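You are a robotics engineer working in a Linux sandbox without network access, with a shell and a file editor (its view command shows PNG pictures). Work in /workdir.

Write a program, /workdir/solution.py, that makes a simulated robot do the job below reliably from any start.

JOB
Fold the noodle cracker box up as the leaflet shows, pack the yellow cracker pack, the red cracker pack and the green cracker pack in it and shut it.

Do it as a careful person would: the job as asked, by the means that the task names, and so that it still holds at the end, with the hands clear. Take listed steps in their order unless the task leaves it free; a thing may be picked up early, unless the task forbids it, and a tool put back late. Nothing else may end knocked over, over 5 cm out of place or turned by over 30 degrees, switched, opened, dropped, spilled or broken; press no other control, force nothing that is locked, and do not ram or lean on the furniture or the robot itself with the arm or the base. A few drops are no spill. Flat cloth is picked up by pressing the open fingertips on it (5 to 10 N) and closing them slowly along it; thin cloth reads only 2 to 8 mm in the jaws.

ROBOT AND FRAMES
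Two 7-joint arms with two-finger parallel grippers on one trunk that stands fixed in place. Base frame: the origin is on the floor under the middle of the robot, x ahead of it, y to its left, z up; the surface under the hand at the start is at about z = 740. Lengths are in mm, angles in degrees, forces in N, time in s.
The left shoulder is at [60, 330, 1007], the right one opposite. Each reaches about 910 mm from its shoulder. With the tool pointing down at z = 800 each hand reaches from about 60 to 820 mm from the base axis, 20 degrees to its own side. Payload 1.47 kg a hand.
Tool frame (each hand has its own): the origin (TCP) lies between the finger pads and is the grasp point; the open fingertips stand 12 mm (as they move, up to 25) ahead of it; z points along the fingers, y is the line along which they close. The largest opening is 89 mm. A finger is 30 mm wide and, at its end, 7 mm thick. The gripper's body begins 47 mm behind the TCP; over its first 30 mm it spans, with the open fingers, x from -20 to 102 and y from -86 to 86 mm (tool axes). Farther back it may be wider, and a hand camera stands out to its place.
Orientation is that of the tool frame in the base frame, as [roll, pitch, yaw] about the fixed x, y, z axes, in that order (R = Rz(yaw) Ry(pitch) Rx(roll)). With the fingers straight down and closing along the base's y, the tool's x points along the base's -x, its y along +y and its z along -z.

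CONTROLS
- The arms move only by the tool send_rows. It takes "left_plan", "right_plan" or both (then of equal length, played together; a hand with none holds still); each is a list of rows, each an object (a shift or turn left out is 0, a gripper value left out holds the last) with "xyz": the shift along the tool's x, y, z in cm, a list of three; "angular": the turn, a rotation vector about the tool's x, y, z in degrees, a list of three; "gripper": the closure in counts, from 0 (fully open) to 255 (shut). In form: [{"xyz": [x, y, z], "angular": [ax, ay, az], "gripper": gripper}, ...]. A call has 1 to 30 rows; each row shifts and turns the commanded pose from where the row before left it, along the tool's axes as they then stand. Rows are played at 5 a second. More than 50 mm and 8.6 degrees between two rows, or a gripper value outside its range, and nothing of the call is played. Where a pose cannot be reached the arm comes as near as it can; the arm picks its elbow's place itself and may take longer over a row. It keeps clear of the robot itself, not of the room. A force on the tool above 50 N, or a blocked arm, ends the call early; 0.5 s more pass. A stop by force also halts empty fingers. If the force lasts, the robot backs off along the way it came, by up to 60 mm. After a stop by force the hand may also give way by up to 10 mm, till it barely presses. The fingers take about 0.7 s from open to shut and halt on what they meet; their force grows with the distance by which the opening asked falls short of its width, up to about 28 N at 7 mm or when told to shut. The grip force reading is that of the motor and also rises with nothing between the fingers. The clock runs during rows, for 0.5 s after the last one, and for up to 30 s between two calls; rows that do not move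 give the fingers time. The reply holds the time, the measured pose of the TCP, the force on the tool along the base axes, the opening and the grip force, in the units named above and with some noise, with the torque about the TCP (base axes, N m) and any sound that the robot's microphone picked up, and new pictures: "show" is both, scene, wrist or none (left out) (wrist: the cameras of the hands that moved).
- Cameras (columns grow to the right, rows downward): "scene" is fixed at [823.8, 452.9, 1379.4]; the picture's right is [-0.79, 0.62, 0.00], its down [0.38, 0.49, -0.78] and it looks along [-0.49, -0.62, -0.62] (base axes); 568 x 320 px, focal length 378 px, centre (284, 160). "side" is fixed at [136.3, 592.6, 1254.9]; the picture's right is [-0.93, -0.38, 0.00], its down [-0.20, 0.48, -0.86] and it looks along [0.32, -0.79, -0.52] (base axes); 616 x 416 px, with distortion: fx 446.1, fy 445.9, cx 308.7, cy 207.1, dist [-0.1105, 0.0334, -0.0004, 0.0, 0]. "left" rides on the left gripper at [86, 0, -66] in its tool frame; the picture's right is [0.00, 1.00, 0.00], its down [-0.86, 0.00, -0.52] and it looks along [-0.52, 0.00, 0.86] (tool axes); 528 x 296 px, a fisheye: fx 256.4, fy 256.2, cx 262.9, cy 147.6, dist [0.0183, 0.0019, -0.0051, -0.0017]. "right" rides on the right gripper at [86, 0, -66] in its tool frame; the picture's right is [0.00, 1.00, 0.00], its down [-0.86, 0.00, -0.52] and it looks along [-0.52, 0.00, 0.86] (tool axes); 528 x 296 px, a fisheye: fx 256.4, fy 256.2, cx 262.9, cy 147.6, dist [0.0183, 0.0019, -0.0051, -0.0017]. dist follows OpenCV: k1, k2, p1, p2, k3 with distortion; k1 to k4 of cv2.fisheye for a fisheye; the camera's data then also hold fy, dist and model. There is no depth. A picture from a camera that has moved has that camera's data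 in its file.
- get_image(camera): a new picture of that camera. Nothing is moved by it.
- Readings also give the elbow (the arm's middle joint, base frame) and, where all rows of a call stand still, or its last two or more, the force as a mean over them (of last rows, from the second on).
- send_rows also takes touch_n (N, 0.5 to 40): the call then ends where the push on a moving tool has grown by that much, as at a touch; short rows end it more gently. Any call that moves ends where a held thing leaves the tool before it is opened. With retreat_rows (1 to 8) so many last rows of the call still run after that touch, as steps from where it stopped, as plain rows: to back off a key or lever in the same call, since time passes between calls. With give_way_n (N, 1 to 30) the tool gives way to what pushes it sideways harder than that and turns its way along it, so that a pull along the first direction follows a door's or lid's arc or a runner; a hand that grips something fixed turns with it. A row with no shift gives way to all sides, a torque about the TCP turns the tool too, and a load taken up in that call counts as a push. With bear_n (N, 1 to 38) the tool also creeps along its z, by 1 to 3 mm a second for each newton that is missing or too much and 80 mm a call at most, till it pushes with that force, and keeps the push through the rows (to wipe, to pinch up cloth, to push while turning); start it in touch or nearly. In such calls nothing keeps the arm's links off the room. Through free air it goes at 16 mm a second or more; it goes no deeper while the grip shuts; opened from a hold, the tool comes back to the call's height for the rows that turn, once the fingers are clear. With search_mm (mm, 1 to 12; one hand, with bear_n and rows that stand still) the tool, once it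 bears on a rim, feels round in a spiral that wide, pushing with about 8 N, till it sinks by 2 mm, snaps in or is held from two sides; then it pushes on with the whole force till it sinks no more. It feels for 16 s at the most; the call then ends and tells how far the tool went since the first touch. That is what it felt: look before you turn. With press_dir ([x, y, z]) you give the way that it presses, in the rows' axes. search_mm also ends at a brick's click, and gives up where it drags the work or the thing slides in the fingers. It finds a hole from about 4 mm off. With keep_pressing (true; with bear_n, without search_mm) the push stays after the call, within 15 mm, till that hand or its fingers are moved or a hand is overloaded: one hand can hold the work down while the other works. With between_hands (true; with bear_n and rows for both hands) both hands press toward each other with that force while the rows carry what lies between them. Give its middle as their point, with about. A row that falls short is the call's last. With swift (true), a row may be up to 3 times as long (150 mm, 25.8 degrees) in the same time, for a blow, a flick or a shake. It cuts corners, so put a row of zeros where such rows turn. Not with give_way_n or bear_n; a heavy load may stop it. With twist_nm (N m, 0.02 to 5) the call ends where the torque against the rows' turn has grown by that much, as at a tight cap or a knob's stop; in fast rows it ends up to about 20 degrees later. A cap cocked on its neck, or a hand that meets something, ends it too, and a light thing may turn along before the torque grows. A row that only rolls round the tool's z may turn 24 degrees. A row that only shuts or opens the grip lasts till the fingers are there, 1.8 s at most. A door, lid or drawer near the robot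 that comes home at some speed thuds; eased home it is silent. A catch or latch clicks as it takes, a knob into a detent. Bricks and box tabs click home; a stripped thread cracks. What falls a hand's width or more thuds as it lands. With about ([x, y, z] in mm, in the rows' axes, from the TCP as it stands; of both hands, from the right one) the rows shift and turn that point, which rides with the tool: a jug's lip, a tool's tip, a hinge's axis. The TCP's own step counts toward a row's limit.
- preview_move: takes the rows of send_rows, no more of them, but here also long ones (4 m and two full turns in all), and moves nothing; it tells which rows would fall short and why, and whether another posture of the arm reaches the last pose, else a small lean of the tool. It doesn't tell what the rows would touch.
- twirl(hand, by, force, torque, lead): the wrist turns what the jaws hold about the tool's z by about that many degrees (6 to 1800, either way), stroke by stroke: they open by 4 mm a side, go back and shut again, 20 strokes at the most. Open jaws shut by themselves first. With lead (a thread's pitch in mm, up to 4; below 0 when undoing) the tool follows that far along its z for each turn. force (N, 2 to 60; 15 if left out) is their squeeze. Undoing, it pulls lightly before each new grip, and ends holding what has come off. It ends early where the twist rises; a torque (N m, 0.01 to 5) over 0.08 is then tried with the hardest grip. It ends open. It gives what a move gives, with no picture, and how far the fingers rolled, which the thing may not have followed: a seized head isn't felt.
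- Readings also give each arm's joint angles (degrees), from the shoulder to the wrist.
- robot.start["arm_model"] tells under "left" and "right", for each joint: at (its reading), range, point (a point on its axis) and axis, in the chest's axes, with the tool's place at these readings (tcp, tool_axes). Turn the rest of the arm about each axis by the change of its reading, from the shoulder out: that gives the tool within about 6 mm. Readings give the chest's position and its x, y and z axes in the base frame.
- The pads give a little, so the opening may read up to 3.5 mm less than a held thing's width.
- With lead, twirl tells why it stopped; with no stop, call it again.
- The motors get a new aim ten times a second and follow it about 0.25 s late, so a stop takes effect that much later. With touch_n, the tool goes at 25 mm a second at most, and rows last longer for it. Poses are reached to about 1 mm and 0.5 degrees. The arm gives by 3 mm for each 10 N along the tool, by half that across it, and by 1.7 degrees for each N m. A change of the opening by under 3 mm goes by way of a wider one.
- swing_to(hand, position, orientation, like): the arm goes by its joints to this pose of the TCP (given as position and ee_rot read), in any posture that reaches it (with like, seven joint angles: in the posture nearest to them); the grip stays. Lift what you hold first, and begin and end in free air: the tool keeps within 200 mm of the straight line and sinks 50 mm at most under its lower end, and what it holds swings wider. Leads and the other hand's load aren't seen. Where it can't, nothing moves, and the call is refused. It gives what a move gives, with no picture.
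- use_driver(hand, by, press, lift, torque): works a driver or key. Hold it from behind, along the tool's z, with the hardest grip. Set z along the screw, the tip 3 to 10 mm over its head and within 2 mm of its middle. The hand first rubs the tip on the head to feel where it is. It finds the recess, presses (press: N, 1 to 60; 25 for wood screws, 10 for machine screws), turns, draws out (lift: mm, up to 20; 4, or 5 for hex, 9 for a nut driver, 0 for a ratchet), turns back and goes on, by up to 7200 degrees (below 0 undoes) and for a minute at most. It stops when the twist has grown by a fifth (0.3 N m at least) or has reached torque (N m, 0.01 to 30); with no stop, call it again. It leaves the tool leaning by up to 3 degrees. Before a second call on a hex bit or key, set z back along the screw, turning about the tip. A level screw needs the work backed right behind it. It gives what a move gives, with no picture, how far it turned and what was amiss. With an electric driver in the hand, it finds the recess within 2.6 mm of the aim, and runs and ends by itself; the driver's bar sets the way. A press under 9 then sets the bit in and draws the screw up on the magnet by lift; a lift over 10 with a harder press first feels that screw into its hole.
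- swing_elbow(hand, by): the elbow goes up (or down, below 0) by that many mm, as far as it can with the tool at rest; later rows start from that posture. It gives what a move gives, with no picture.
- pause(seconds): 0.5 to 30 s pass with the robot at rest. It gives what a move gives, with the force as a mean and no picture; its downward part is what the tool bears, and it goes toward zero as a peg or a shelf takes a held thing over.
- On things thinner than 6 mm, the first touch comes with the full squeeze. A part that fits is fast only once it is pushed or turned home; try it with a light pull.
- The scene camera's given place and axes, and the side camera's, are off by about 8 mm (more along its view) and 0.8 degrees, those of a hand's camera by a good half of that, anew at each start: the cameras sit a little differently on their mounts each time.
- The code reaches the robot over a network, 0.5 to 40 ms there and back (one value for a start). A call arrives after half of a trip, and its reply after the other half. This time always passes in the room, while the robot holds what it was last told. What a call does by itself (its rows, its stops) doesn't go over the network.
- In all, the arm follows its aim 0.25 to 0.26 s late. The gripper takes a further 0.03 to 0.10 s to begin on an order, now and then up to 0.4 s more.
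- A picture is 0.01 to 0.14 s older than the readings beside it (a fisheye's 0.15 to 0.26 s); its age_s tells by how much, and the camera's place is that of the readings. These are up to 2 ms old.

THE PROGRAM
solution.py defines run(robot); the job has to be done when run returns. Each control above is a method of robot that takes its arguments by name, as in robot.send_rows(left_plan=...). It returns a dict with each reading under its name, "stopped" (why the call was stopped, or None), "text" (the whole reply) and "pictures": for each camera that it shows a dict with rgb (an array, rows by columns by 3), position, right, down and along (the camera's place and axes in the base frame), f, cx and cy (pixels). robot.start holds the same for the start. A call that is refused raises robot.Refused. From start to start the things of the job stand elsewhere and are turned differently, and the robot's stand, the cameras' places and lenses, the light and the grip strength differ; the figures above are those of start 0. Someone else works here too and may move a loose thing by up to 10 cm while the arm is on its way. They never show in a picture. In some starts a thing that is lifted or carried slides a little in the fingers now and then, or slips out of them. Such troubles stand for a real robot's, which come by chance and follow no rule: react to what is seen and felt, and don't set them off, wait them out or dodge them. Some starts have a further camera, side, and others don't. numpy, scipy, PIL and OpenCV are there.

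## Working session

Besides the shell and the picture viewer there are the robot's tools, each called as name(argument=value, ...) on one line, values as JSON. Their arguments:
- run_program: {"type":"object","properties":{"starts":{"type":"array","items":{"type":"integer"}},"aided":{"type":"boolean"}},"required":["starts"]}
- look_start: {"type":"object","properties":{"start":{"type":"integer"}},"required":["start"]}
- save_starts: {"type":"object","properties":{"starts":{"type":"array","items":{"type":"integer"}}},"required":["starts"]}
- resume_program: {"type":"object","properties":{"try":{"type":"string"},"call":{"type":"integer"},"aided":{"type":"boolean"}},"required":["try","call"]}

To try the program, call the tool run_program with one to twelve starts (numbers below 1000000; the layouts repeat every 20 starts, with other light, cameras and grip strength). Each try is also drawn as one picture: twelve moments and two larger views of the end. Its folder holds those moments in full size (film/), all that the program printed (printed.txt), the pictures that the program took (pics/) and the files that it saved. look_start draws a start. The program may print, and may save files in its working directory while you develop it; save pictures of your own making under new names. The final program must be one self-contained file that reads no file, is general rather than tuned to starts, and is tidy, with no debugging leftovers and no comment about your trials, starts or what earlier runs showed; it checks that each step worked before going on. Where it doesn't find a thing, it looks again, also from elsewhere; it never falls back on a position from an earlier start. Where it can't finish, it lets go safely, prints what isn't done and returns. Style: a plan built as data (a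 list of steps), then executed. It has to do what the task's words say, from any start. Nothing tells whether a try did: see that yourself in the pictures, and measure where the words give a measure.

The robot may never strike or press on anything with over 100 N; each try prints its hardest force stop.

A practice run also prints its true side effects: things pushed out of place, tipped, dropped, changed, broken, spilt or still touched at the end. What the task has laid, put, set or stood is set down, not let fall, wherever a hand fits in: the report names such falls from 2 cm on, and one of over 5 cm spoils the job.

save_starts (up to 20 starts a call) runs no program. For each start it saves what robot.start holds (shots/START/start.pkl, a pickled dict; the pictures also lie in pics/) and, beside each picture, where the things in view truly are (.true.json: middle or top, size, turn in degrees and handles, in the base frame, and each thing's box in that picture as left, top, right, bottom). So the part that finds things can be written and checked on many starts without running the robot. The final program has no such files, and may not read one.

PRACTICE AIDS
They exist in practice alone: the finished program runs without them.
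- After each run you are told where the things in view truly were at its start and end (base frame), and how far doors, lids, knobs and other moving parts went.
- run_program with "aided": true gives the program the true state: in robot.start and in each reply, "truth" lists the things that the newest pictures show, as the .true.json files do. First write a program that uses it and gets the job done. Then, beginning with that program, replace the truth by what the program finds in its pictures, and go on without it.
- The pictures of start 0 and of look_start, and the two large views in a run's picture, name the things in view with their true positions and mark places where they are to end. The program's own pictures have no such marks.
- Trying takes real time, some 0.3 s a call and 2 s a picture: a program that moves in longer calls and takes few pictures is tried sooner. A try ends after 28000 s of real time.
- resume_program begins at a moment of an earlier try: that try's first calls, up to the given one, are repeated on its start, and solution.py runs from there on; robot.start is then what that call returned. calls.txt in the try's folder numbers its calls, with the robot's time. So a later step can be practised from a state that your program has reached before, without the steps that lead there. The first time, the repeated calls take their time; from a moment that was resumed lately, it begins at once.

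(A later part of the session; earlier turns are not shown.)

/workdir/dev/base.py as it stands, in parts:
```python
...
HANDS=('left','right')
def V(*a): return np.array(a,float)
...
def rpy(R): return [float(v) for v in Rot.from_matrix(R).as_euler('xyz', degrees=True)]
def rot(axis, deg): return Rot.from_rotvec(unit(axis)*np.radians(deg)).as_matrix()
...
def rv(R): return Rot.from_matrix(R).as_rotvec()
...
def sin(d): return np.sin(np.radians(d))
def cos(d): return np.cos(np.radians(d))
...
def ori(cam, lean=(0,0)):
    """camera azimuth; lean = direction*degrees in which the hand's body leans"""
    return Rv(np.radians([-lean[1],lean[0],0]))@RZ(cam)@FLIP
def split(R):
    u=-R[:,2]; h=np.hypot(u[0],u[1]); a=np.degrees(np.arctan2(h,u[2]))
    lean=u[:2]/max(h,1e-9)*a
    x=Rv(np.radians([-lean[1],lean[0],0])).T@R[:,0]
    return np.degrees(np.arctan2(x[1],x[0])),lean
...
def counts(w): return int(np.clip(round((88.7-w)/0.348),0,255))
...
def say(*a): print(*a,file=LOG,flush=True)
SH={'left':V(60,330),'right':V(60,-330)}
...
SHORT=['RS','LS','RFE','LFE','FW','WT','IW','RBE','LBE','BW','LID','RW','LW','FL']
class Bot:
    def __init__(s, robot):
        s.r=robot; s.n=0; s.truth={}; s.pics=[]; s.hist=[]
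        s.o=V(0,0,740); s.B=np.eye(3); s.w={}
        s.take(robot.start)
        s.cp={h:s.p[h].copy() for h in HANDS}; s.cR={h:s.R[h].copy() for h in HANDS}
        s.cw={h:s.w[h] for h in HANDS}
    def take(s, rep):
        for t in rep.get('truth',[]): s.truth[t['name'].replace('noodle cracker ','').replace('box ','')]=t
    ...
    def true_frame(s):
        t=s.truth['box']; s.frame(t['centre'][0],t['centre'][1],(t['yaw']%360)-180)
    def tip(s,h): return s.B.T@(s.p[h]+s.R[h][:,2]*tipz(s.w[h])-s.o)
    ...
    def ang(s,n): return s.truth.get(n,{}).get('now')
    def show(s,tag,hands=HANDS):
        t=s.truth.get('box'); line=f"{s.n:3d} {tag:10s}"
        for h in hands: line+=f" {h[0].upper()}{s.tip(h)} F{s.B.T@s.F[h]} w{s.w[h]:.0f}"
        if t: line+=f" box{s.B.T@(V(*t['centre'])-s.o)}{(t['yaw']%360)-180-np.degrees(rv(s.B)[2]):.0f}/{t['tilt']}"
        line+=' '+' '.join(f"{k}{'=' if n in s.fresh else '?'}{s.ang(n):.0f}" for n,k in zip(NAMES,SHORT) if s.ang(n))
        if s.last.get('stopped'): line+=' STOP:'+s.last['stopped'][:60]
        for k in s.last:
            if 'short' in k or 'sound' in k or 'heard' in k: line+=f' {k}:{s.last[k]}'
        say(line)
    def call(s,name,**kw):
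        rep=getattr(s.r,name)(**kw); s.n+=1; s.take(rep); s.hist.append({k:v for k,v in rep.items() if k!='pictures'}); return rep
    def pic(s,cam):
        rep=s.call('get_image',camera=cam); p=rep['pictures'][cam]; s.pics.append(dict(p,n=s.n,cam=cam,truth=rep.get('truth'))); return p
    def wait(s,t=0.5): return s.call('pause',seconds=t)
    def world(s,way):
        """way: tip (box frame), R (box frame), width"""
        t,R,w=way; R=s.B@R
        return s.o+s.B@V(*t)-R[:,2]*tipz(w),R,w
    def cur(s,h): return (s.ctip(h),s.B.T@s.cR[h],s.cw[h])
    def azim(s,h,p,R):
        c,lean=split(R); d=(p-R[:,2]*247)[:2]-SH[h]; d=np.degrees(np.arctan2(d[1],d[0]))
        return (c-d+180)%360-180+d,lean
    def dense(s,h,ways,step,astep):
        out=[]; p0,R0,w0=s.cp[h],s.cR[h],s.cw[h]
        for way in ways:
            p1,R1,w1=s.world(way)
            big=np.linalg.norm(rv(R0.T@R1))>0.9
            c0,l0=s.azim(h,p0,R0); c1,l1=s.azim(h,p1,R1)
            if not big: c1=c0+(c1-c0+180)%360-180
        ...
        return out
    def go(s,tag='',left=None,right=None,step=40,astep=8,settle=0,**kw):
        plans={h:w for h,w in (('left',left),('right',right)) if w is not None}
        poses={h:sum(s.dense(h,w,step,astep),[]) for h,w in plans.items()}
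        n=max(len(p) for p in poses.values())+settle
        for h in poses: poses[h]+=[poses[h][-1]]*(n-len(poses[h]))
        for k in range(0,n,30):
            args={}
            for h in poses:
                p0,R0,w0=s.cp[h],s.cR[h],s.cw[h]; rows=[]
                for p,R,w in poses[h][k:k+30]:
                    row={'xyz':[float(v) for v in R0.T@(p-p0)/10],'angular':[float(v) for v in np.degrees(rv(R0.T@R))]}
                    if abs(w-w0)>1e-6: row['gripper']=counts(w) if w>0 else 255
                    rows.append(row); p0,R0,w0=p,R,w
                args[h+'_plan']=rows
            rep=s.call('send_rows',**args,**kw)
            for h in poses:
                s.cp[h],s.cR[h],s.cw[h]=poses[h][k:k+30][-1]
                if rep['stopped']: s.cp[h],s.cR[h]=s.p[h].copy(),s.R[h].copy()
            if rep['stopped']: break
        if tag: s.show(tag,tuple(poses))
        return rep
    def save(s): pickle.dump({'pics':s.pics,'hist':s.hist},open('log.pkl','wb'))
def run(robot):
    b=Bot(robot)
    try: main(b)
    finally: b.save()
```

```bash
cd /workdir; python3 - <<'EOF'
s=open('dev/base.py').read()
s=s.replace("""    def azim(s,h,p,R):
        c,lean=split(R); d=(p-R[:,2]*247)[:2]-SH[h]; d=np.degrees(np.arctan2(d[1],d[0]))
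        return (c-d+180)%360-180+d,lean
""","""    def azim(s,h,p,R):
        c,lean=split(R); d=(p-R[:,2]*247)[:2]-SH[h]; d=np.degrees(np.arctan2(d[1],d[0]))
        return (c-d+180)%360-180+d,lean
    def swing(s,h,way,j3=0):
        p,R,w=s.world(way); q,err=s.kin[h].ik(p,R,j3)
        if abs(w-s.cw[h])>1: s.call('send_rows',**{h+'_plan':[{'gripper':counts(w) if w>0 else 255}]}); s.cw[h]=w
        s.call('swing_to',hand=h,position=[float(v) for v in p],orientation=rpy(R),like=[float(v) for v in q])
        s.cp[h],s.cR[h]=p,R; s.show('swing',(h,)); say('    q',V(*s.last[h+'_joint angles']),'want',q,round(err,1))
""")
s=s.replace("class Bot:","""class Kin:
    def __init__(s,m,chest):
        s.at=V(*m['at']); s.pt=np.array(m['point'])+chest; s.ax=np.array(m['axis']); s.rng=np.array(m['range'])
        s.tcp=V(*m['tcp'])+chest; s.R=np.array(m['tool_axes']).T
    def fk(s,q):
        R=np.eye(3); t=np.zeros(3); pts=[]; axs=[]
        for p,a,d in zip(s.pt,s.ax,q-s.at):
            pts.append(R@p+t); axs.append(R@a); Q=rot(a,d); t=t+R@(p-Q@p); R=R@Q
        return R@s.tcp+t,R@s.R,np.array(pts),np.array(axs)
    def ik(s,p,R,j3=0,q=None):
        if q is None:
            q=V(0,10,j3,110,0,70,0); d=(p-R[:,2]*247-s.pt[0]); q[0]=np.degrees(np.arctan2(d[1],d[0]))*np.sign(s.ax[0][2])-j3
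            R0=s.fk(q)[1]; q[6]=((split(R)[0]-split(R0)[0]+180)%360-180)*np.sign(s.ax[6][2])
        q=q.copy()
        for i in range(60):
            t,Rq,pts,axs=s.fk(q); e=np.r_[p-t,rv(R@Rq.T)*300]
            if np.linalg.norm(e)<0.05: break
            J=np.hstack([np.cross(axs,t-pts),axs*300]).T; J[:,2]=0
            dq=np.degrees(J.T@np.linalg.solve(J@J.T+100*np.eye(6),e)); q+=dq*min(1,15/abs(dq).max())
            q[6]=(q[6]+180)%360-180; q[:6]=np.clip(q[:6],s.rng[:6,0],s.rng[:6,1])
        return q,float(np.linalg.norm(e))
class Bot:""")
s=s.replace("        s.take(robot.start)\n","        s.take(robot.start)\n        if 'arm_model' in robot.start: s.kin={h:Kin(robot.start['arm_model'][h],V(*robot.start['chest position'])) for h in HANDS}\n")
s=s.replace("if 'short' in k or 'sound' in k or 'heard' in k:","if k not in KNOWN and k.split('_')[0] not in HANDS and 'allow' not in k:")
s=s.replace("class Kin:","KNOWN=('stopped','text','clock','chest position','chest axes','truth','pictures','arm_model','taken')\nclass Kin:")
open('dev/base.py','w').write(s)
EOF
cat > dev/e3.py <<'EOF'
def main(b):
    b.true_frame()
    L=ori(90); R=ori(-90)
    b.swing('left',((0,250,300),ori(0),0)); b.swing('right',((-100,-70,380),ori(0),0))
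    b.go('look',right=[((30,-70,380),ori(0),0)]); b.pic('right'); say(b.fresh)
    b.go('over',right=[((-160,-20,60),R,0)])
    b.go('over',left=[((20,40,20),L,0)])
    b.go('hold',left=[((20,40,0),L,0)],touch_n=3)
    b.go('hold',left=[((20,40,-3),L,0)],settle=3)
    say(b.last['text'])
    b.go('table',right=[((-162,-20,10),R,0)])
    b.go('table',right=[((-162,-20,-3),R,0)],touch_n=3)
    z=b.tip('right')[2]+0.5
    b.go('table',right=[((-162,-20,z),R,0)],settle=3)
    for x in (-158,-157,-156,-155,-154):
        b.go('edge',right=[((x,-20,z),R,0)],step=1,settle=3)
    for a in (0,3,6,10,15,20,25,30):
        b.go(f'arc{a}',right=[((x+48.3*(1-cos(a)),-20,z+48.3*sin(a)),R,0)],step=2,settle=3)
    b.pic('left'); b.pic('scene')
    b.go('back',right=[((-165,-20,30),R,0)],settle=3)
EOF
cat dev/base.py dev/e3.py > solution.py; python3 -c "
import sys;sys.path.insert(0,'dev')
import os;os.chdir('/tmp')
exec(open('/workdir/dev/base.py').read())
st=pickle.load(open('/workdir/shots/2/start.pkl','rb'));s0=pickle.load(open('/workdir/shots/0/start.pkl','rb'))
for h in HANDS:
    k=Kin(st['arm_model'][h],V(*st['chest position']))
    print(k.fk(V(*s0[h+'_joint angles']))[:2],s0[h+'_position'])
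    for c in (0,90,-90): print(k.ik(V(430,0,770),ori(c)))
"
```

```text
(array([ 372.2,  121.4, 1071.7]), array([[-1., -0., -0.],
       [-0.,  1.,  0.],
       [ 0.,  0., -1.]])) [372.2, 121.2, 1072.0]
(array([ 41.7,  23. ,   0. , 122.7,   0. ,  34.3,  41.7]), 0.0050613116358146915)
(array([ 41.7,  23. ,   0. , 122.7,   0. ,  34.3, 131.7]), 0.0050606750288559755)
(array([ 41.7,  23. ,   0. , 122.7,   0. ,  34.3, -48.3]), 0.005061995277876031)
(array([ 426.2, -179.8, 1071.1]), array([[-1., -0.,  0.],
       [-0.,  1.,  0.],
       [-0.,  0., -1.]])) [426.5, -180.0, 1071.0]
(array([ 41.7,  23. ,   0. , 122.7,   0. ,  34.3,  41.7]), 0.005105800489873286)
(array([ 41.7,  23. ,   0. , 122.7,   0. ,  34.3, -48.3]), 0.005105678979156131)
(array([ 41.7,  23. ,   0. , 122.7,   0. ,  34.3, 131.7]), 0.0051037086926651555)
```

run_program(starts=[2], aided=true)

```text
start 2: the program ran to its end; ended at 48 s after 29 calls; force stops 0; side effects: gift box is still touched; picture: runs/005_start2/film.png
truly, at the start (base frame, mm): noodle cracker box middle [431.0, -72.0, 741.0], turned -174.0 degrees; yellow cracker pack middle [332.0, 180.0, 750.0], turned -6.0 degrees; noodle cracker box inside top [431.0, -73.0, 743.0], turned -174.0 degrees; red cracker pack middle [356.0, 298.0, 750.0], turned -158.0 degrees; green cracker pack middle [537.0, 257.0, 750.0], turned 62.0 degrees; noodle cracker box back wall middle [443.0, -182.0, 741.0], turned to -0.0 degrees (shut 90.0, open 0.0); noodle cracker box left side middle [556.0, -58.0, 741.0], turned to 0.0 degrees (shut 90.0, open 0.0); noodle cracker box left back ear middle [567.0, -168.0, 741.0], turned to 0.0 degrees (shut 90.0, open 0.0); noodle cracker box right side middle [306.0, -85.0, 741.0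], turned to 0.0 degrees (shut 90.0, open 0.0); noodle cracker box right back ear middle [318.0, -195.0, 741.0], turned to 0.0 degrees (shut 90.0, open 0.0); noodle cracker box front wall middle [419.0, 38.0, 741.0], turned to -0.0 degrees (shut 90.0, open 0.0); bamboo slat middle [405.0, 392.0, 756.0], turned 0.0 degrees; noodle cracker box lid middle [454.0, -287.0, 741.0], turned to 0.0 degrees (shut 90.0, open 0.0); bamboo slat middle [405.0, 446.0, 756.0], turned 0.0 degrees; noodle cracker box wall top middle [416.0, 66.0, 741.0], turned to -0.0 degrees (shut 90.0, open 0.0); box leaflet middle [712.0, -77.0, 873.0], turned -93.0 degrees
truly, at the end (base frame, mm): noodle cracker box middle [432.0, -73.0, 741.0], turned -174.0 degrees; yellow cracker pack middle [332.0, 180.0, 750.0], turned -6.0 degrees; noodle cracker box inside top [432.0, -75.0, 743.0], turned -174.0 degrees; red cracker pack middle [356.0, 298.0, 750.0], turned -158.0 degrees; green cracker pack middle [537.0, 257.0, 750.0], turned 62.0 degrees; noodle cracker box right side middle [307.0, -87.0, 741.0], turned to 0.0 degrees (shut 90.0, open 0.0); noodle cracker box front wall middle [420.0, 37.0, 742.0], turned to 0.0 degrees (shut 90.0, open 0.0); noodle cracker box wall top middle [417.0, 64.0, 742.0], turned to -0.0 degrees (shut 90.0, open 0.0); noodle cracker box right back ear middle [319.0, -196.0, 742.0], turned to 0.0 degrees (shut 90.0, open 0.0); noodle cracker box left side middle [557.0, -60.0, 742.0], turned to 0.0 degrees (shut 90.0, open 0.0); noodle cracker box inner wall middle [414.0, 91.0, 742.0], turned to -0.0 degrees (shut 90.0, open 0.0); noodle cracker box left front ear middle [544.0, 52.0, 742.0], turned to 0.0 degrees (shut 90.0, open 0.0); noodle cracker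 box right front ear middle [295.0, 25.0, 742.0], turned to 0.0 degrees (shut 90.0, open 0.0); noodle cracker box back wall middle [444.0, -183.0, 741.0], turned to 0.0 degrees (shut 90.0, open 0.0); noodle cracker box left back ear middle [568.0, -169.0, 742.0], turned to 0.0 degrees (shut 90.0, open 0.0); noodle cracker box right lid wing middle [341.0, -304.0, 741.0], turned to 0.0 degrees (shut 90.0, open 0.0)
truly, parts that move: noodle cracker box back wall turns from 90 (shut) to 0 (open) degrees: -0 at the start, -0 to -0 on the way, 0 at the end; noodle cracker box left side turns from 90 (shut) to 0 (open) degrees: 0 at the start, 0 to 0 on the way, 0 at the end; noodle cracker box left back ear turns from 90 (shut) to 0 (open) degrees: 0 at the start, 0 to 0 on the way, 0 at the end; noodle cracker box right side turns from 90 (shut) to 0 (open) degrees: 0 at the start, 0 to 0 on the way, 0 at the end; noodle cracker box right back ear turns from 90 (shut) to 0 (open) degrees: 0 at the start, 0 to 0 on the way, 0 at the end; noodle cracker box front wall turns from 90 (shut) to 0 (open) degrees: -0 at the start, -0 to -0 on the way, 0 at the end; noodle cracker box lid turns from 90 (shut) to 0 (open) degrees: 0 at the start, 0 to 0 on the way, 0 at the end; noodle cracker box wall top turns from 90 (shut) to 0 (open) degrees: -0 at the start, -0 to -0 on the way, -0 at the end
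```

```bash
cd /workdir; d=$(ls -d runs/* | tail -1); cat $d/log.txt
```

```text
  2 swing      L[ -0.  249.8 299.9] F[-0.4 -0.1  0.2] w0 box[0. 0. 1.]-0/0 
    q [ 26.3 -19.9  -1.9 120.9  -0.6  78.9  30.5] want [ 24.  -19.7   0.  120.7   0.   79.   30. ] 0.0
  4 swing      R[-100.3  -69.6  380. ] F[-0.9 -0.1  0.5] w0 box[0. 0. 1.]-0/0 
    q [ 30.5 -26.1   1.4 112.6   0.8  93.7  25.8] want [ 32.6 -26.2   0.  112.7  -0.   93.5  26.6] 0.0
  5 look       R[ 30.5 -68.8 379.4] F[-1.2 -0.6  0.6] w0 box[0. 0. 1.]-0/0 
{'red cracker pack', 'left side', 'front wall', 'right front ear', 'left back ear', 'green cracker pack', 'bamboo slat', 'box', 'yellow cracker pack', 'left front ear', 'inside', 'back wall', 'wall top', 'inner wall', 'leaflet'}
  7 over       R[-159.5  -17.6   57.6] F[0.2 0.3 0.4] w0 box[0. 0. 1.]-0/0 
  8 over       L[19.9 41.  20. ] F[ 0.1 -0.1 -0.3] w0 box[0. 0. 1.]-0/0 
  9 hold       L[20.8 41.8  2.7] F[-0.2  0.3  1. ] w0 box[0. 0. 1.]-0/0  STOP:stopped in row 1 (left hand): the force on the tool changed  stopped in row 1 (left hand):the force on the tool changed by as much as was asked; the commanded pose now lies on the row's line, as far along as the tool got
 10 hold       L[21.8 39.1  2.6] F[-0.8  4.  10.2] w0 box[ 0.9 -1.1  1. ]-0/0 
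clock: 23.0
left_position: [448.5, -30.8, 767.1]
left_ee_rot: [179.7, 0.1, 96.2]
left_wrist_force: [-0.4, 2.9, 10.8]
left_mean force: [-1.19, 3.91, 10.18]
left_torque: [0.12, 0.05, 0.0]
left_grip_width: 0.1
left_grip_force: 19.1
left_joint angles: [36.7, 28.5, 6.5, 114.6, -5.4, 36.9, 142.9]
left_elbow: [208.7, 214.9, 1242.3]
right_position: [274.1, -106.1, 822.3]
right_ee_rot: [-179.9, 0.0, -83.8]
right_wrist_force: [0.4, -0.3, 0.4]
right_mean force: [0.0, 0.08, -0.07]
right_torque: [-0.01, 0.01, 0.03]
right_grip_width: 0.0
right_grip_force: 18.9
right_joint angles: [26.6, -16.5, 21.4, 160.0, 10.0, 35.8, 122.8]
right_elbow: [16.0, -325.7, 1302.0]
left joints allow a turn about the tool's z of: [350.0, -70.0]
chest position: [-0.2, 0.0, 1006.9]
chest axes: [[1.0, 0.0, 0.0002], [0.0, 1.0, -0.0001], [-0.0002, 0.0001, 1.0]]
 11 table      R[-162.1  -17.5    7.7] F[0.3 0.5 0.8] w0 box[ 0.9 -1.1  1. ]-0/0 
 12 table      R[-161.5  -17.7   -0.2] F[ 0.5  1.  -0.5] w0 box[ 0.9 -1.1  1. ]-0/0  STOP:stopped in row 1 (right hand): the force on the tool changed stopped in row 1 (right hand):the force on the tool changed by as much as was asked; the commanded pose now lies on the row's line, as far along as the tool got
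 13 table      R[-161.5  -19.7   -0.1] F[-0.  -0.3 -0.1] w0 box[ 0.9 -1.1  1. ]-0/0 
 14 edge       R[-158.2  -19.8    0.5] F[-0.1  0.   0.1] w0 box[ 0.9 -1.1  1. ]-0/0 
 15 edge       R[-157.6  -19.2    0.5] F[ 0.   0.2 -0.2] w0 box[ 0.9 -1.1  1. ]-0/0 
 16 edge       R[-156.1  -19.3    0.3] F[ 0.   0.  -0.2] w0 box[ 0.9 -1.1  1. ]-0/0 
 17 edge       R[-156.1  -19.3    0.3] F[-0.3 -0.4 -0.1] w0 box[ 0.9 -1.1  1. ]-0/0 
 18 edge       R[-154.6  -19.2    1.4] F[-1.5 -0.5  2.4] w0 box[ 0.9 -1.1  1. ]-0/0 
 19 arc0       R[-154.5  -19.2    1.4] F[-1.3 -0.2  2.6] w0 box[ 0.9 -1.1  1. ]-0/0 
 20 arc3       R[-154.2  -19.6    3.2] F[ 0.1 -0.1  0.1] w0 box[ 0.9 -1.1  1. ]-0/0 
 21 arc6       R[-154.1  -19.3    6.2] F[-0.1 -0.1  0.3] w0 box[ 0.9 -1.1  1. ]-0/0 
 22 arc10      R[-154.3  -19.7    8.5] F[ 0.  -0.3  0.2] w0 box[ 0.9 -1.1  1. ]-0/0 
 23 arc15      R[-152.7  -19.5   13.8] F[-0.1 -0.1 -0. ] w0 box[ 0.9 -1.1  1. ]-0/0 
 24 arc20      R[-151.   -20.    17.4] F[-0.  -0.3 -0.2] w0 box[ 0.9 -1.1  1. ]-0/0 
 25 arc25      R[-149.8  -19.6   20.6] F[0.2 0.  0.4] w0 box[ 0.9 -1.1  1. ]-0/0 
 26 arc30      R[-148.   -20.2   24.6] F[0.1 0.  0.2] w0 box[ 0.9 -1.1  1. ]-0/0 
 29 back       R[-166.   -20.9   30.7] F[-0.1  0.   0.2] w0 box[ 0.9 -1.1  1. ]-0/0 
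```

```bash
cd /workdir; python3 - <<'EOF'
s=open('dev/base.py').read()
s=s.replace("""        if tag: s.show(tag,tuple(poses))
""","""        if sync:
            for h in poses: s.cp[h],s.cR[h]=s.p[h].copy(),s.R[h].copy()
        if tag: s.show(tag,tuple(poses))
""").replace("settle=0,**kw","settle=0,sync=False,**kw")
s=s.replace("and 'allow' not in k:","and 'allow' not in k and 'stopped' not in k:").replace("s.last['stopped'][:60]","s.last['stopped'][11:45]")
s=s.replace("    def save(s):","""    def at(s,tag,**kw):
        s.go('',settle=1,sync=True,**kw); s.go(tag,**{h:kw[h][-1:] for h in HANDS if h in kw})
    def save(s):""")
s=s.replace("def run(robot):","""def pad(pt,R,w,toward):
    \"\"\"way whose finger with its pad facing `toward` has its tip's pad edge at pt\"\"\"
    y=R[:,1]*np.sign(R[:,1]@V(*toward)); return (V(*pt)+y*w/2,R,w)
def run(robot):""")
open('dev/base.py','w').write(s)
EOF
cat > dev/e3.py <<'EOF'
def main(b):
    b.true_frame()
    L=ori(90); R=ori(-90,(-10,0)); W=80
    P=lambda x,z:[pad((x,-20,z),R,W,(1,0,0))]
    b.swing('left',((0,250,300),ori(0),0)); b.swing('right',((-100,-70,380),ori(0),0))
    b.go('look',right=[((-80,-70,450),ori(0,(10,0)),0)]); b.pic('right'); say(b.fresh)
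    b.at('over',left=[((60,40,12),L,0)])
    b.go('hold',left=[((60,40,0),L,0)],touch_n=3)
    b.go('hold',left=[(b.tip('left')-V(0,0,6),L,0)],settle=3)
    b.at('over',right=P(-157,60))
    b.at('table',right=P(-157,8))
    b.go('table',right=P(-157,-3),touch_n=3)
    z=b.tip('right')[2]-W/2*sin(10)+0.3; say('z',z)
    for x in (-156,-153,-151,-150,-149,-148):
        b.go(f'edge{x}',right=P(x,z),step=1,settle=3)
    for a in (2,4,6,10,15,20,25,30):
        b.go(f'arc{a}',right=P(x+48.3*(1-cos(a)),z+48.3*sin(a)),step=2,settle=3)
    b.pic('right'); b.pic('left')
    b.go('back',right=P(-165,30),settle=3)
EOF
cat dev/base.py dev/e3.py > solution.py
```

```text
(no output)
```

run_program(starts=[2], aided=true)

```text
start 2: the program ran to its end; ended at 48 s after 32 calls; force stops 0; side effects: gift box is still touched; picture: runs/006_start2/film.png
truly, at the start (base frame, mm): noodle cracker box middle [431.0, -72.0, 741.0], turned -174.0 degrees; yellow cracker pack middle [332.0, 180.0, 750.0], turned -6.0 degrees; noodle cracker box inside top [431.0, -73.0, 743.0], turned -174.0 degrees; red cracker pack middle [356.0, 298.0, 750.0], turned -158.0 degrees; green cracker pack middle [537.0, 257.0, 750.0], turned 62.0 degrees; noodle cracker box back wall middle [443.0, -182.0, 741.0], turned to -0.0 degrees (shut 90.0, open 0.0); noodle cracker box left side middle [556.0, -58.0, 741.0], turned to 0.0 degrees (shut 90.0, open 0.0); noodle cracker box left back ear middle [567.0, -168.0, 741.0], turned to 0.0 degrees (shut 90.0, open 0.0); noodle cracker box right side middle [306.0, -85.0, 741.0], turned to 0.0 degrees (shut 90.0, open 0.0); noodle cracker box right back ear middle [318.0, -195.0, 741.0], turned to 0.0 degrees (shut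 90.0, open 0.0); noodle cracker box front wall middle [419.0, 38.0, 741.0], turned to -0.0 degrees (shut 90.0, open 0.0); bamboo slat middle [405.0, 392.0, 756.0], turned 0.0 degrees; noodle cracker box lid middle [454.0, -287.0, 741.0], turned to 0.0 degrees (shut 90.0, open 0.0); bamboo slat middle [405.0, 446.0, 756.0], turned 0.0 degrees; noodle cracker box wall top middle [416.0, 66.0, 741.0], turned to -0.0 degrees (shut 90.0, open 0.0); box leaflet middle [712.0, -77.0, 873.0], turned -93.0 degrees
truly, at the end (base frame, mm): noodle cracker box middle [432.0, -73.0, 741.0], turned -174.0 degrees; yellow cracker pack middle [332.0, 180.0, 750.0], turned -6.0 degrees; noodle cracker box inside top [432.0, -74.0, 743.0], turned -174.0 degrees; red cracker pack middle [356.0, 298.0, 750.0], turned -158.0 degrees; green cracker pack middle [537.0, 257.0, 750.0], turned 62.0 degrees; noodle cracker box right side middle [307.0, -86.0, 741.0], turned to 0.0 degrees (shut 90.0, open 0.0); noodle cracker box left side middle [557.0, -59.0, 742.0], turned to 0.0 degrees (shut 90.0, open 0.0); noodle cracker box front wall middle [420.0, 38.0, 742.0], turned to 0.0 degrees (shut 90.0, open 0.0); noodle cracker box left front ear middle [545.0, 53.0, 742.0], turned to 0.0 degrees (shut 90.0, open 0.0); noodle cracker box right back ear middle [319.0, -195.0, 742.0], turned to 0.0 degrees (shut 90.0, open 0.0); noodle cracker box wall top middle [417.0, 65.0, 742.0], turned to -0.0 degrees (shut 90.0, open 0.0); noodle cracker box right front ear middle [295.0, 26.0, 742.0], turned to 0.0 degrees (shut 90.0, open 0.0); noodle cracker box inner wall middle [414.0, 92.0, 742.0], turned to -0.0 degrees (shut 90.0, open 0.0); noodle cracker box back wall middle [444.0, -183.0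, 741.0], turned to 0.0 degrees (shut 90.0, open 0.0); noodle cracker box left back ear middle [568.0, -169.0, 742.0], turned to 0.0 degrees (shut 90.0, open 0.0); noodle cracker box right lid wing middle [340.0, -303.0, 742.0], turned to 0.0 degrees (shut 90.0, open 0.0)
truly, parts that move: noodle cracker box back wall turns from 90 (shut) to 0 (open) degrees: -0 at the start, -0 to -0 on the way, 0 at the end; noodle cracker box left side turns from 90 (shut) to 0 (open) degrees: 0 at the start, 0 to 0 on the way, 0 at the end; noodle cracker box left back ear turns from 90 (shut) to 0 (open) degrees: 0 at the start, 0 to 0 on the way, 0 at the end; noodle cracker box right side turns from 90 (shut) to 0 (open) degrees: 0 at the start, 0 to 0 on the way, 0 at the end; noodle cracker box right back ear turns from 90 (shut) to 0 (open) degrees: 0 at the start, 0 to 0 on the way, 0 at the end; noodle cracker box front wall turns from 90 (shut) to 0 (open) degrees: -0 at the start, -0 to -0 on the way, 0 at the end; noodle cracker box lid turns from 90 (shut) to 0 (open) degrees: 0 at the start, 0 to 0 on the way, 0 at the end; noodle cracker box wall top turns from 90 (shut) to 0 (open) degrees: -0 at the start, -0 to -0 on the way, -0 at the end
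```

```bash
cd /workdir; d=$(ls -d runs/* | tail -1); cat $d/log.txt
```

```text
  2 swing      L[ -0.2 249.7 299.9] F[-0.4 -0.1  0. ] w0 box[0. 0. 1.]-0/0 
    q [ 24.7 -19.7  -0.5 120.6  -0.3  79.1  30.4] want [ 24.  -19.7   0.  120.7   0.   79.   30. ] 0.0
  4 swing      R[-100.4  -69.7  380.3] F[-1.  -0.1  0.5] w0 box[0. 0. 1.]-0/0 
    q [ 30.9 -26.4   1.3 112.8   0.5  93.4  25.9] want [ 32.6 -26.2   0.  112.7  -0.   93.5  26.6] 0.0
  5 look       R[-80.1 -70.9 450.8] F[-1.4 -0.7  1.1] w0 box[0. 0. 1.]-0/0 
{'dowel cap', 'red cracker pack', 'front wall', 'right side', 'bamboo slat', 'left side', 'right front ear', 'left front ear', 'box', 'wall top', 'inside', 'yellow cracker pack', 'green cracker pack', 'inner wall'}
  8 over       L[59.4 40.2 12.8] F[ 0.3 -0.1 -0.1] w0 box[0. 0. 1.]-0/0 
  9 hold       L[59.5 39.5  2.7] F[ 0.4 -0.6  0.9] w0 box[0. 0. 1.]-0/0  STOP:row 1 (left hand): the force on th
 10 hold       L[60.2 38.7  2.5] F[-2.5  2.5  9.2] w0 box[0. 0. 1.]-0/0 
 12 over       R[-117.8  -20.    65.7] F[-1.1 -0.1  0.2] w80 box[0. 0. 1.]-0/0 
 14 table      R[-118.   -20.3   14.6] F[0.1 0.2 0.6] w80 box[ 1.  -0.1  1. ]-0/0 
 15 table      R[-116.5  -19.     7.4] F[0.4 1.2 1.6] w80 box[ 1.  -0.1  1. ]-0/0  STOP:row 1 (right hand): the force on t
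z 0.7902494458326779
 16 edge-156   R[-117.8  -19.7    7.3] F[-0.2  0.5  2.8] w81 box[ 1.  -0.1  1. ]-0/0 
 17 edge-153   R[-116.9  -19.2    6.7] F[-5.7 -2.  11.5] w83 box[ 1.  -0.1  1. ]-0/0 
 18 edge-151   R[-114.7  -19.5    7.7] F[-5.9 -3.  12.9] w83 box[ 1.  -0.1  1. ]-0/0 
 19 edge-150   R[-114.2  -19.4    7.2] F[-7.6 -2.4 16. ] w84 box[ 1.  -0.1  1. ]-0/0 
 20 edge-149   R[-114.1  -19.4    7.2] F[-8.  -1.1 15. ] w84 box[ 1.  -0.1  1. ]-0/0 
 21 edge-148   R[-113.1  -19.3    7.4] F[-8.4 -1.2 15.5] w84 box[ 1.  -0.1  1. ]-0/0 
 22 arc2       R[-109.5  -20.2    9.1] F[-0.1  0.1  0.2] w80 box[ 1.  -0.1  1. ]-0/0 
 23 arc4       R[-109.8  -20.5   10.5] F[-0.   0.1 -0.1] w80 box[ 1.  -0.1  1. ]-0/0 
 24 arc6       R[-109.   -19.7   12.5] F[ 0.1 -0.  -0.1] w80 box[ 1.  -0.1  1. ]-0/0 
 25 arc10      R[-109.   -19.9   16.2] F[-0.   0.1  0. ] w80 box[ 1.  -0.1  1. ]-0/0 
 26 arc15      R[-108.6  -20.6   20.9] F[ 0.3  0.2 -0.3] w80 box[ 1.  -0.1  1. ]-0/0 
 27 arc20      R[-106.3  -19.7   23.9] F[ 0.3 -0.  -0.3] w80 box[ 1.  -0.1  1. ]-0/0 
 28 arc25      R[-105.5  -20.    27.2] F[ 0.2 -0.2  0.3] w80 box[ 1.  -0.1  1. ]-0/0 
 29 arc30      R[-103.   -19.8   31.1] F[0.  0.1 0.1] w80 box[ 1.  -0.1  1. ]-0/0 
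 32 back       R[-126.   -20.    35.3] F[-0.2 -0.1  0. ] w80 box[ 0.9 -1.1  1. ]-0/0 
```

```bash
cd /workdir; cat > dev/e3.py <<'EOF'
def main(b):
    b.true_frame()
    L=ori(90)
    b.swing('left',((0,250,300),ori(0),0)); b.swing('right',((-100,-70,380),ori(0),0))
    b.go('',right=[((-80,-70,450),ori(0,(10,0)),0)]); b.pic('right')
    b.at('',left=[((60,40,12),L,0)])
    b.go('',left=[((60,40,0),L,0)],touch_n=3)
    b.go('hold',left=[(b.tip('left')-V(0,0,8),L,0)],settle=3)
    for lean,hover,push,W in [(5,1.0,2,80),(10,0.8,3,80),(0,1.0,3,80),(20,0.8,3,60)]:
        say('---',lean,hover,push,W)
        R=ori(-90,(-lean,0))
        P=lambda x,z:[pad((x,-20,z),R,W,(1,0,0))]
        b.at('',right=P(-156,40))
        b.at('',right=P(-156,8))
        b.go('table',right=P(-156,-3),touch_n=2)
        z0=b.tip('right')[2]; z=z0-W/2*sin(lean)+hover+1
        b.go('',right=P(-156,z),step=1,settle=1)
        for x in (-154,-152,-152):
            z+=z0+hover-b.tip('right')[2]
            b.go(f'near{x}',right=P(x,z),step=1,settle=2)
        x=-149+push
        b.go(f'edge{x}',right=P(x,z),step=1,settle=3)
        for a in (2,4,8,15,25):
            b.go(f'arc{a}',right=P(x+48.3*(1-cos(a)),z+48.3*sin(a)),step=2,settle=3)
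        if b.ang('right side')>10: break
    else: return
    for a in (35,45,55):
        b.go(f'arc{a}',right=P(x+48.3*(1-cos(a)),z+48.3*sin(a)),step=2,settle=3)
    b.pic('right')
    b.go('back',right=P(-160,30),settle=3)
    b.go('',right=P(-160,70))
    R=ori(-90); T=lambda x,z:[((x,-20,z),R,0)]
    b.go('',right=T(-165,70))
    for x,z in [(-108,30),(-100,30),(-90,30),(-80,25),(-70,18)]:
        b.go('',right=T(-165,8))
        b.go(f'push',right=T(-140,10)+T(-120,28)+T(x,z),step=5,settle=3)
        b.go('off',right=T(-120,35)+T(-165,30),step=10,settle=3)
        b.wait(5); b.show('later',())
EOF
cat dev/base.py dev/e3.py > solution.py
```

```text
(no output)
```

run_program(starts=[2], aided=true)

```text
start 2: the program ran to its end; ended at 103 s after 70 calls; force stops 0; side effects: gift box is still touched; picture: runs/007_start2/film.png
truly, at the start (base frame, mm): noodle cracker box middle [431.0, -72.0, 741.0], turned -174.0 degrees; yellow cracker pack middle [332.0, 180.0, 750.0], turned -6.0 degrees; noodle cracker box inside top [431.0, -73.0, 743.0], turned -174.0 degrees; red cracker pack middle [356.0, 298.0, 750.0], turned -158.0 degrees; green cracker pack middle [537.0, 257.0, 750.0], turned 62.0 degrees; noodle cracker box back wall middle [443.0, -182.0, 741.0], turned to -0.0 degrees (shut 90.0, open 0.0); noodle cracker box left side middle [556.0, -58.0, 741.0], turned to 0.0 degrees (shut 90.0, open 0.0); noodle cracker box left back ear middle [567.0, -168.0, 741.0], turned to 0.0 degrees (shut 90.0, open 0.0); noodle cracker box right side middle [306.0, -85.0, 741.0], turned to 0.0 degrees (shut 90.0, open 0.0); noodle cracker box right back ear middle [318.0, -195.0, 741.0], turned to 0.0 degrees (shut 90.0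, open 0.0); noodle cracker box front wall middle [419.0, 38.0, 741.0], turned to -0.0 degrees (shut 90.0, open 0.0); bamboo slat middle [405.0, 392.0, 756.0], turned 0.0 degrees; noodle cracker box lid middle [454.0, -287.0, 741.0], turned to 0.0 degrees (shut 90.0, open 0.0); bamboo slat middle [405.0, 446.0, 756.0], turned 0.0 degrees; noodle cracker box wall top middle [416.0, 66.0, 741.0], turned to -0.0 degrees (shut 90.0, open 0.0); box leaflet middle [712.0, -77.0, 873.0], turned -93.0 degrees
truly, at the end (base frame, mm): noodle cracker box middle [434.0, -73.0, 741.0], turned -174.0 degrees; yellow cracker pack middle [332.0, 180.0, 750.0], turned -6.0 degrees; noodle cracker box inside top [434.0, -75.0, 743.0], turned -174.0 degrees; red cracker pack middle [356.0, 298.0, 750.0], turned -158.0 degrees; green cracker pack middle [537.0, 257.0, 750.0], turned 62.0 degrees; noodle cracker box right side middle [309.0, -86.0, 742.0], turned to 0.1 degrees (shut 90.0, open 0.0); noodle cracker box left side middle [559.0, -60.0, 742.0], turned to 0.0 degrees (shut 90.0, open 0.0); noodle cracker box front wall middle [423.0, 37.0, 742.0], turned to 0.0 degrees (shut 90.0, open 0.0); noodle cracker box left front ear middle [547.0, 52.0, 742.0], turned to 0.0 degrees (shut 90.0, open 0.0); noodle cracker box right back ear middle [321.0, -195.0, 742.0], turned to 0.0 degrees (shut 90.0, open 0.0); noodle cracker box wall top middle [420.0, 65.0, 742.0], turned to -0.0 degrees (shut 90.0, open 0.0); noodle cracker box inner wall middle [417.0, 91.0, 742.0], turned to -0.0 degrees (shut 90.0, open 0.0); noodle cracker box right front ear middle [298.0, 26.0, 742.0], turned to -0.0 degrees (shut 90.0, open 0.0); noodle cracker box back wall middle [445.0, -183.0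, 741.0], turned to 0.0 degrees (shut 90.0, open 0.0); noodle cracker box left back ear middle [570.0, -170.0, 742.0], turned to 0.0 degrees (shut 90.0, open 0.0); noodle cracker box right lid wing middle [341.0, -303.0, 741.0], turned to 0.0 degrees (shut 90.0, open 0.0)
truly, parts that move: noodle cracker box back wall turns from 90 (shut) to 0 (open) degrees: -0 at the start, -0 to -0 on the way, 0 at the end; noodle cracker box left side turns from 90 (shut) to 0 (open) degrees: 0 at the start, 0 to 0 on the way, 0 at the end; noodle cracker box left back ear turns from 90 (shut) to 0 (open) degrees: 0 at the start, 0 to 0 on the way, 0 at the end; noodle cracker box right side turns from 90 (shut) to 0 (open) degrees: 0 at the start, 0 to 0.1 on the way, 0.1 at the end; noodle cracker box right back ear turns from 90 (shut) to 0 (open) degrees: 0 at the start, 0 to 0 on the way, 0 at the end; noodle cracker box front wall turns from 90 (shut) to 0 (open) degrees: -0 at the start, -0 to -0 on the way, 0 at the end; noodle cracker box lid turns from 90 (shut) to 0 (open) degrees: 0 at the start, 0 to 0 on the way, 0 at the end; noodle cracker box wall top turns from 90 (shut) to 0 (open) degrees: -0 at the start, -0 to -0 on the way, -0 at the end
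```

```bash
cd /workdir; d=$(ls -d runs/* | tail -1); cat $d/log.txt
```

```text
  2 swing      L[ -0.  249.8 299.9] F[-0.4 -0.1  0.2] w0 box[0. 0. 1.]-0/0 
    q [ 26.3 -19.9  -1.9 120.9  -0.6  78.9  30.5] want [ 24.  -19.7   0.  120.7   0.   79.   30. ] 0.0
  4 swing      R[-100.3  -69.6  380. ] F[-0.9 -0.1  0.5] w0 box[0. 0. 1.]-0/0 
    q [ 30.5 -26.1   1.4 112.6   0.8  93.7  25.8] want [ 32.6 -26.2   0.  112.7  -0.   93.5  26.6] 0.0
 10 hold       L[60.4 38.5  2.5] F[-2.7  4.5 12.2] w0 box[0. 0. 1.]-0/0 
--- 5 1.0 2 80
 15 table      R[-115.   -20.5    4. ] F[ 0.6 -2.4  2.7] w81 box[ 0.9 -1.1  1. ]-0/0  STOP:row 1 (right hand): the force on t
 17 near-154   R[-114.4  -18.9    5.1] F[-0.3 -0.5 -0.1] w80 box[ 0.9 -1.1  1. ]-0/0 
 18 near-152   R[-113.2  -19.     5.1] F[-0.1  0.1 -0.1] w80 box[ 0.9 -1.1  1. ]-0/0 
 19 near-152   R[-113.2  -19.     5.1] F[-0.4 -0.2 -0.3] w80 box[ 0.9 -1.1  1. ]-0/0 
 20 edge-147   R[-107.4  -18.7    4.5] F[-0.4 -0.4 -0. ] w80 box[ 2.  -0.2  1. ]-0/0 
 21 arc2       R[-107.4  -18.9    5.7] F[-0.1 -0.1 -0. ] w80 box[ 2.  -0.2  1. ]-0/0 RS=0
 22 arc4       R[-107.7  -18.8    7.5] F[-0.1  0.  -0.2] w80 box[ 2.  -0.2  1. ]-0/0 RS=0
 23 arc8       R[-107.4  -19.    10.5] F[ 0.1 -0.3  0.1] w80 box[ 2.  -0.2  1. ]-0/0 RS=0
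 24 arc15      R[-106.4  -18.6   16.6] F[0.2 0.2 0. ] w80 box[ 2.  -0.2  1. ]-0/0 RS=0
 25 arc25      R[-102.8  -18.5   25.1] F[ 0.2 -0.1 -0.1] w80 box[ 2.  -0.2  1. ]-0/0 RS=0
--- 10 0.8 3 80
 30 table      R[-115.1  -20.4    7.8] F[ 0.3 -0.3  1.1] w80 box[ 1.9 -1.2  1. ]-0/0 RS=0 STOP:row 1 (right hand): the force on t
 32 near-154   R[-115.   -21.2    9.6] F[-0.1  0.1 -0.1] w80 box[ 1.9 -1.2  1. ]-0/0 RS=0
 33 near-152   R[-113.6  -21.4    8.4] F[-0.   0.2 -0.2] w80 box[ 1.9 -1.2  1. ]-0/0 RS=0
 34 near-152   R[-113.6  -21.4    8.5] F[ 0.2 -0.2  0.1] w80 box[ 1.9 -1.2  1. ]-0/0 RS=0
 35 edge-146   R[-107.4  -21.3    8.2] F[ 0.2 -0.2  0.4] w80 box[ 1.9 -1.2  1. ]-0/0 RS=0
 36 arc2       R[-106.9  -22.3    9.5] F[-0.  0. -0.] w80 box[ 1.9 -1.2  1. ]-0/0 RS=0
 37 arc4       R[-107.7  -21.3   11.6] F[0.2 0.1 0.1] w80 box[ 1.9 -1.2  1. ]-0/0 RS=0
 38 arc8       R[-106.8  -20.8   14.8] F[ 0.2  0.1 -0. ] w80 box[ 1.9 -1.2  1. ]-0/0 RS=0
 39 arc15      R[-105.4  -21.6   20.7] F[-0.2  0.1  0.2] w80 box[ 1.9 -1.2  1. ]-0/0 RS=0
 40 arc25      R[-103.   -21.4   28.3] F[0.  0.1 0. ] w80 box[ 1.9 -1.2  1. ]-0/0 RS=0
--- 0 1.0 3 80
 45 table      R[-115.5  -19.3    3.1] F[-1.   0.   1.6] w80 box[ 2.9 -1.3  1. ]-0/0 RS=0 STOP:row 1 (right hand): the force on t
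 47 near-154   R[-115.3  -20.9    4.6] F[-0.   0.1  0.2] w80 box[ 2.9 -1.3  1. ]-0/0 RS=0
 48 near-152   R[-113.5  -20.7    3.8] F[ 0.1 -0.1 -0. ] w80 box[ 2.9 -1.3  1. ]-0/0 RS=0
 49 near-152   R[-113.5  -20.7    3.8] F[ 0.2 -0.3  0.2] w80 box[ 2.9 -1.3  1. ]-0/0 RS=0
 50 edge-146   R[-107.4  -20.6    3.8] F[-0.2  0.2 -0. ] w80 box[ 2.9 -1.3  1. ]-0/0 RS=0
 51 arc2       R[-107.3  -20.5    5.3] F[ 0.1 -0.  -0.2] w80 box[ 2.9 -1.3  1. ]-0/0 RS=0
 52 arc4       R[-107.1  -20.5    6.9] F[-0.1  0.1  0. ] w80 box[ 2.9 -1.3  1. ]-0/0 RS=0
 53 arc8       R[-107.   -20.3   10.2] F[-0.1 -0.1  0.1] w80 box[ 2.9 -1.3  1. ]-0/0 RS=0
 54 arc15      R[-105.5  -20.5   15.9] F[ 0.1 -0.1 -0.1] w80 box[ 2.9 -1.3  1. ]-0/0 RS=0
 55 arc25      R[-102.1  -20.5   24.5] F[-0.1 -0.   0.1] w80 box[ 2.9 -1.3  1. ]-0/0 RS=0
--- 20 0.8 3 60
 60 table      R[-127.5  -19.    12.8] F[-0.5  0.1  2.9] w61 box[ 2.9 -1.3  1. ]-0/0 RS=0 STOP:row 1 (right hand): the force on t
 62 near-154   R[-127.6  -20.6   13. ] F[-0.1 -0.   0. ] w60 box[ 2.9 -1.3  1. ]-0/0 RS=0
 63 near-152   R[-125.2  -19.4   14.2] F[ 0.1 -0.1  0.1] w60 box[ 2.9 -1.3  1. ]-0/0 RS=0
 64 near-152   R[-125.1  -19.4   13.5] F[ 0.2  0.4 -0.1] w60 box[ 2.9 -1.3  1. ]-0/0 RS=0
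 65 edge-146   R[-120.1  -20.    13.4] F[0.1 0.1 0.1] w60 box[ 2.9 -1.3  1. ]-0/0 RS=0
 66 arc2       R[-119.9  -20.1   15.1] F[ 0.1 -0.2  0. ] w60 box[ 2.9 -1.3  1. ]-0/0 RS=0
 67 arc4       R[-119.3  -20.2   16.7] F[-0.5  0.1  0.2] w60 box[ 2.9 -1.3  1. ]-0/0 RS=0
 68 arc8       R[-120.   -19.5   20.5] F[-0.1 -0.1  0. ] w60 box[ 2.9 -1.3  1. ]-0/0 RS=0
 69 arc15      R[-118.1  -19.7   25.9] F[-0.2  0.2  0. ] w60 box[ 2.9 -1.3  1. ]-0/0 RS=0
 70 arc25      R[-114.8  -19.8   33.9] F[-0.2 -0.   0.1] w60 box[ 2.9 -1.3  1. ]-0/0 RS=0
```

```bash
cd /workdir; cat > dev/e3.py <<'EOF'
def main(b):
    b.true_frame()
    L=ori(90)
    b.swing('left',((0,250,300),ori(0),0)); b.swing('right',((-100,-70,380),ori(0),0))
    b.go('',right=[((-80,-70,450),ori(0,(10,0)),0)]); b.pic('right')
    b.at('',left=[((60,40,12),L,0)])
    b.go('',left=[((60,40,0),L,0)],touch_n=3)
    b.go('hold',left=[(b.tip('left')-V(0,0,12),L,0)],settle=3)
    for lean,hover,push,W in [(5,0.8,5,80),(10,0.6,8,80)]:
        say('---',lean,hover,push,W)
        R=ori(-90,(-lean,0))
        P=lambda x,z:[pad((x,-20,z),R,W,(1,0,0))]
        e=-150+(b.B.T@(V(*b.truth['box']['centre'])-b.o))[0]
        b.at('',right=P(e-5,40))
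        b.at('',right=P(e-5,8))
        b.go('table',right=P(e-5,-3),touch_n=2)
        z0=b.tip('right')[2]; z=z0-W/2*sin(lean)+hover+0.5
        b.go('',right=P(e-5,z),step=1,settle=1)
        for x in np.arange(e-3,e+push+1,1.0):
            if x<e+1: z+=z0+hover-b.tip('right')[2]
            b.go(f'near{x-e:.0f}',right=P(x,z),step=1)
        for a in (2,4,8,15,25):
            b.go(f'arc{a}',right=P(x+48.3*(1-cos(a)),z+48.3*sin(a)),step=2)
        if b.ang('right side')>10: break
    else: return
    for a in (35,45,55):
        b.go(f'arc{a}',right=P(x+48.3*(1-cos(a)),z+48.3*sin(a)),step=2,settle=3)
    b.pic('right')
    b.go('back',right=P(-160,30),settle=3)
    b.go('',right=P(-160,70))
    R=ori(-90); T=lambda x,z:[((x,-20,z),R,0)]
    b.go('',right=T(-165,70))
    for x,z in [(-108,30),(-100,30),(-90,30),(-80,25),(-70,18)]:
        b.go('',right=T(-165,8))
        b.go(f'push',right=T(-140,10)+T(-120,28)+T(x,z),step=5,settle=3)
        b.go('off',right=T(-120,35)+T(-165,30),step=10,settle=3)
        b.wait(5); b.show('later',())
EOF
cat dev/base.py dev/e3.py > solution.py
```

```text
(no output)
```

run_program(starts=[2], aided=true)

```text
start 2: the program ran to its end; ended at 59 s after 53 calls; force stops 0; side effects: gift box is still touched; picture: runs/008_start2/film.png
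truly, at the start (base frame, mm): noodle cracker box middle [431.0, -72.0, 741.0], turned -174.0 degrees; yellow cracker pack middle [332.0, 180.0, 750.0], turned -6.0 degrees; noodle cracker box inside top [431.0, -73.0, 743.0], turned -174.0 degrees; red cracker pack middle [356.0, 298.0, 750.0], turned -158.0 degrees; green cracker pack middle [537.0, 257.0, 750.0], turned 62.0 degrees; noodle cracker box back wall middle [443.0, -182.0, 741.0], turned to -0.0 degrees (shut 90.0, open 0.0); noodle cracker box left side middle [556.0, -58.0, 741.0], turned to 0.0 degrees (shut 90.0, open 0.0); noodle cracker box left back ear middle [567.0, -168.0, 741.0], turned to 0.0 degrees (shut 90.0, open 0.0); noodle cracker box right side middle [306.0, -85.0, 741.0], turned to 0.0 degrees (shut 90.0, open 0.0); noodle cracker box right back ear middle [318.0, -195.0, 741.0], turned to 0.0 degrees (shut 90.0, open 0.0); noodle cracker box front wall middle [419.0, 38.0, 741.0], turned to -0.0 degrees (shut 90.0, open 0.0); bamboo slat middle [405.0, 392.0, 756.0], turned 0.0 degrees; noodle cracker box lid middle [454.0, -287.0, 741.0], turned to 0.0 degrees (shut 90.0, open 0.0); bamboo slat middle [405.0, 446.0, 756.0], turned 0.0 degrees; noodle cracker box wall top middle [416.0, 66.0, 741.0], turned to -0.0 degrees (shut 90.0, open 0.0); box leaflet middle [712.0, -77.0, 873.0], turned -93.0 degrees
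truly, at the end (base frame, mm): noodle cracker box middle [438.0, -73.0, 741.0], turned -174.0 degrees; yellow cracker pack middle [332.0, 180.0, 750.0], turned -6.0 degrees; noodle cracker box inside top [438.0, -75.0, 743.0], turned -174.0 degrees; red cracker pack middle [356.0, 298.0, 750.0], turned -158.0 degrees; green cracker pack middle [537.0, 257.0, 750.0], turned 62.0 degrees; noodle cracker box right side middle [313.0, -86.0, 741.0], turned to -0.0 degrees (shut 90.0, open 0.0); noodle cracker box left side middle [563.0, -60.0, 742.0], turned to 0.0 degrees (shut 90.0, open 0.0); noodle cracker box front wall middle [427.0, 37.0, 742.0], turned to 0.0 degrees (shut 90.0, open 0.0); noodle cracker box right back ear middle [324.0, -195.0, 742.0], turned to 0.1 degrees (shut 90.0, open 0.0); noodle cracker box left front ear middle [552.0, 51.0, 742.0], turned to 0.0 degrees (shut 90.0, open 0.0); noodle cracker box wall top middle [424.0, 64.0, 742.0], turned to -0.0 degrees (shut 90.0, open 0.0); noodle cracker box right front ear middle [302.0, 26.0, 742.0], turned to 0.0 degrees (shut 90.0, open 0.0); noodle cracker box inner wall middle [422.0, 91.0, 742.0], turned to -0.0 degrees (shut 90.0, open 0.0); noodle cracker box back wall middle [449.0, -183.0, 741.0], turned to -0.0 degrees (shut 90.0, open 0.0); noodle cracker box left back ear middle [574.0, -170.0, 742.0], turned to 0.0 degrees (shut 90.0, open 0.0); noodle cracker box right lid wing middle [345.0, -303.0, 742.0], turned to 0.0 degrees (shut 90.0, open 0.0)
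truly, parts that move: noodle cracker box back wall turns from 90 (shut) to 0 (open) degrees: -0 at the start, -0 to -0 on the way, -0 at the end; noodle cracker box left side turns from 90 (shut) to 0 (open) degrees: 0 at the start, 0 to 0 on the way, 0 at the end; noodle cracker box left back ear turns from 90 (shut) to 0 (open) degrees: 0 at the start, 0 to 0 on the way, 0 at the end; noodle cracker box right side turns from 90 (shut) to 0 (open) degrees: 0 at the start, -0.1 to 0 on the way, -0 at the end; noodle cracker box right back ear turns from 90 (shut) to 0 (open) degrees: 0 at the start, 0 to 0.1 on the way, 0.1 at the end; noodle cracker box front wall turns from 90 (shut) to 0 (open) degrees: -0 at the start, -0 to -0 on the way, 0 at the end; noodle cracker box lid turns from 90 (shut) to 0 (open) degrees: 0 at the start, 0 to 0 on the way, 0 at the end; noodle cracker box wall top turns from 90 (shut) to 0 (open) degrees: -0 at the start, -0 to -0 on the way, -0 at the end
```

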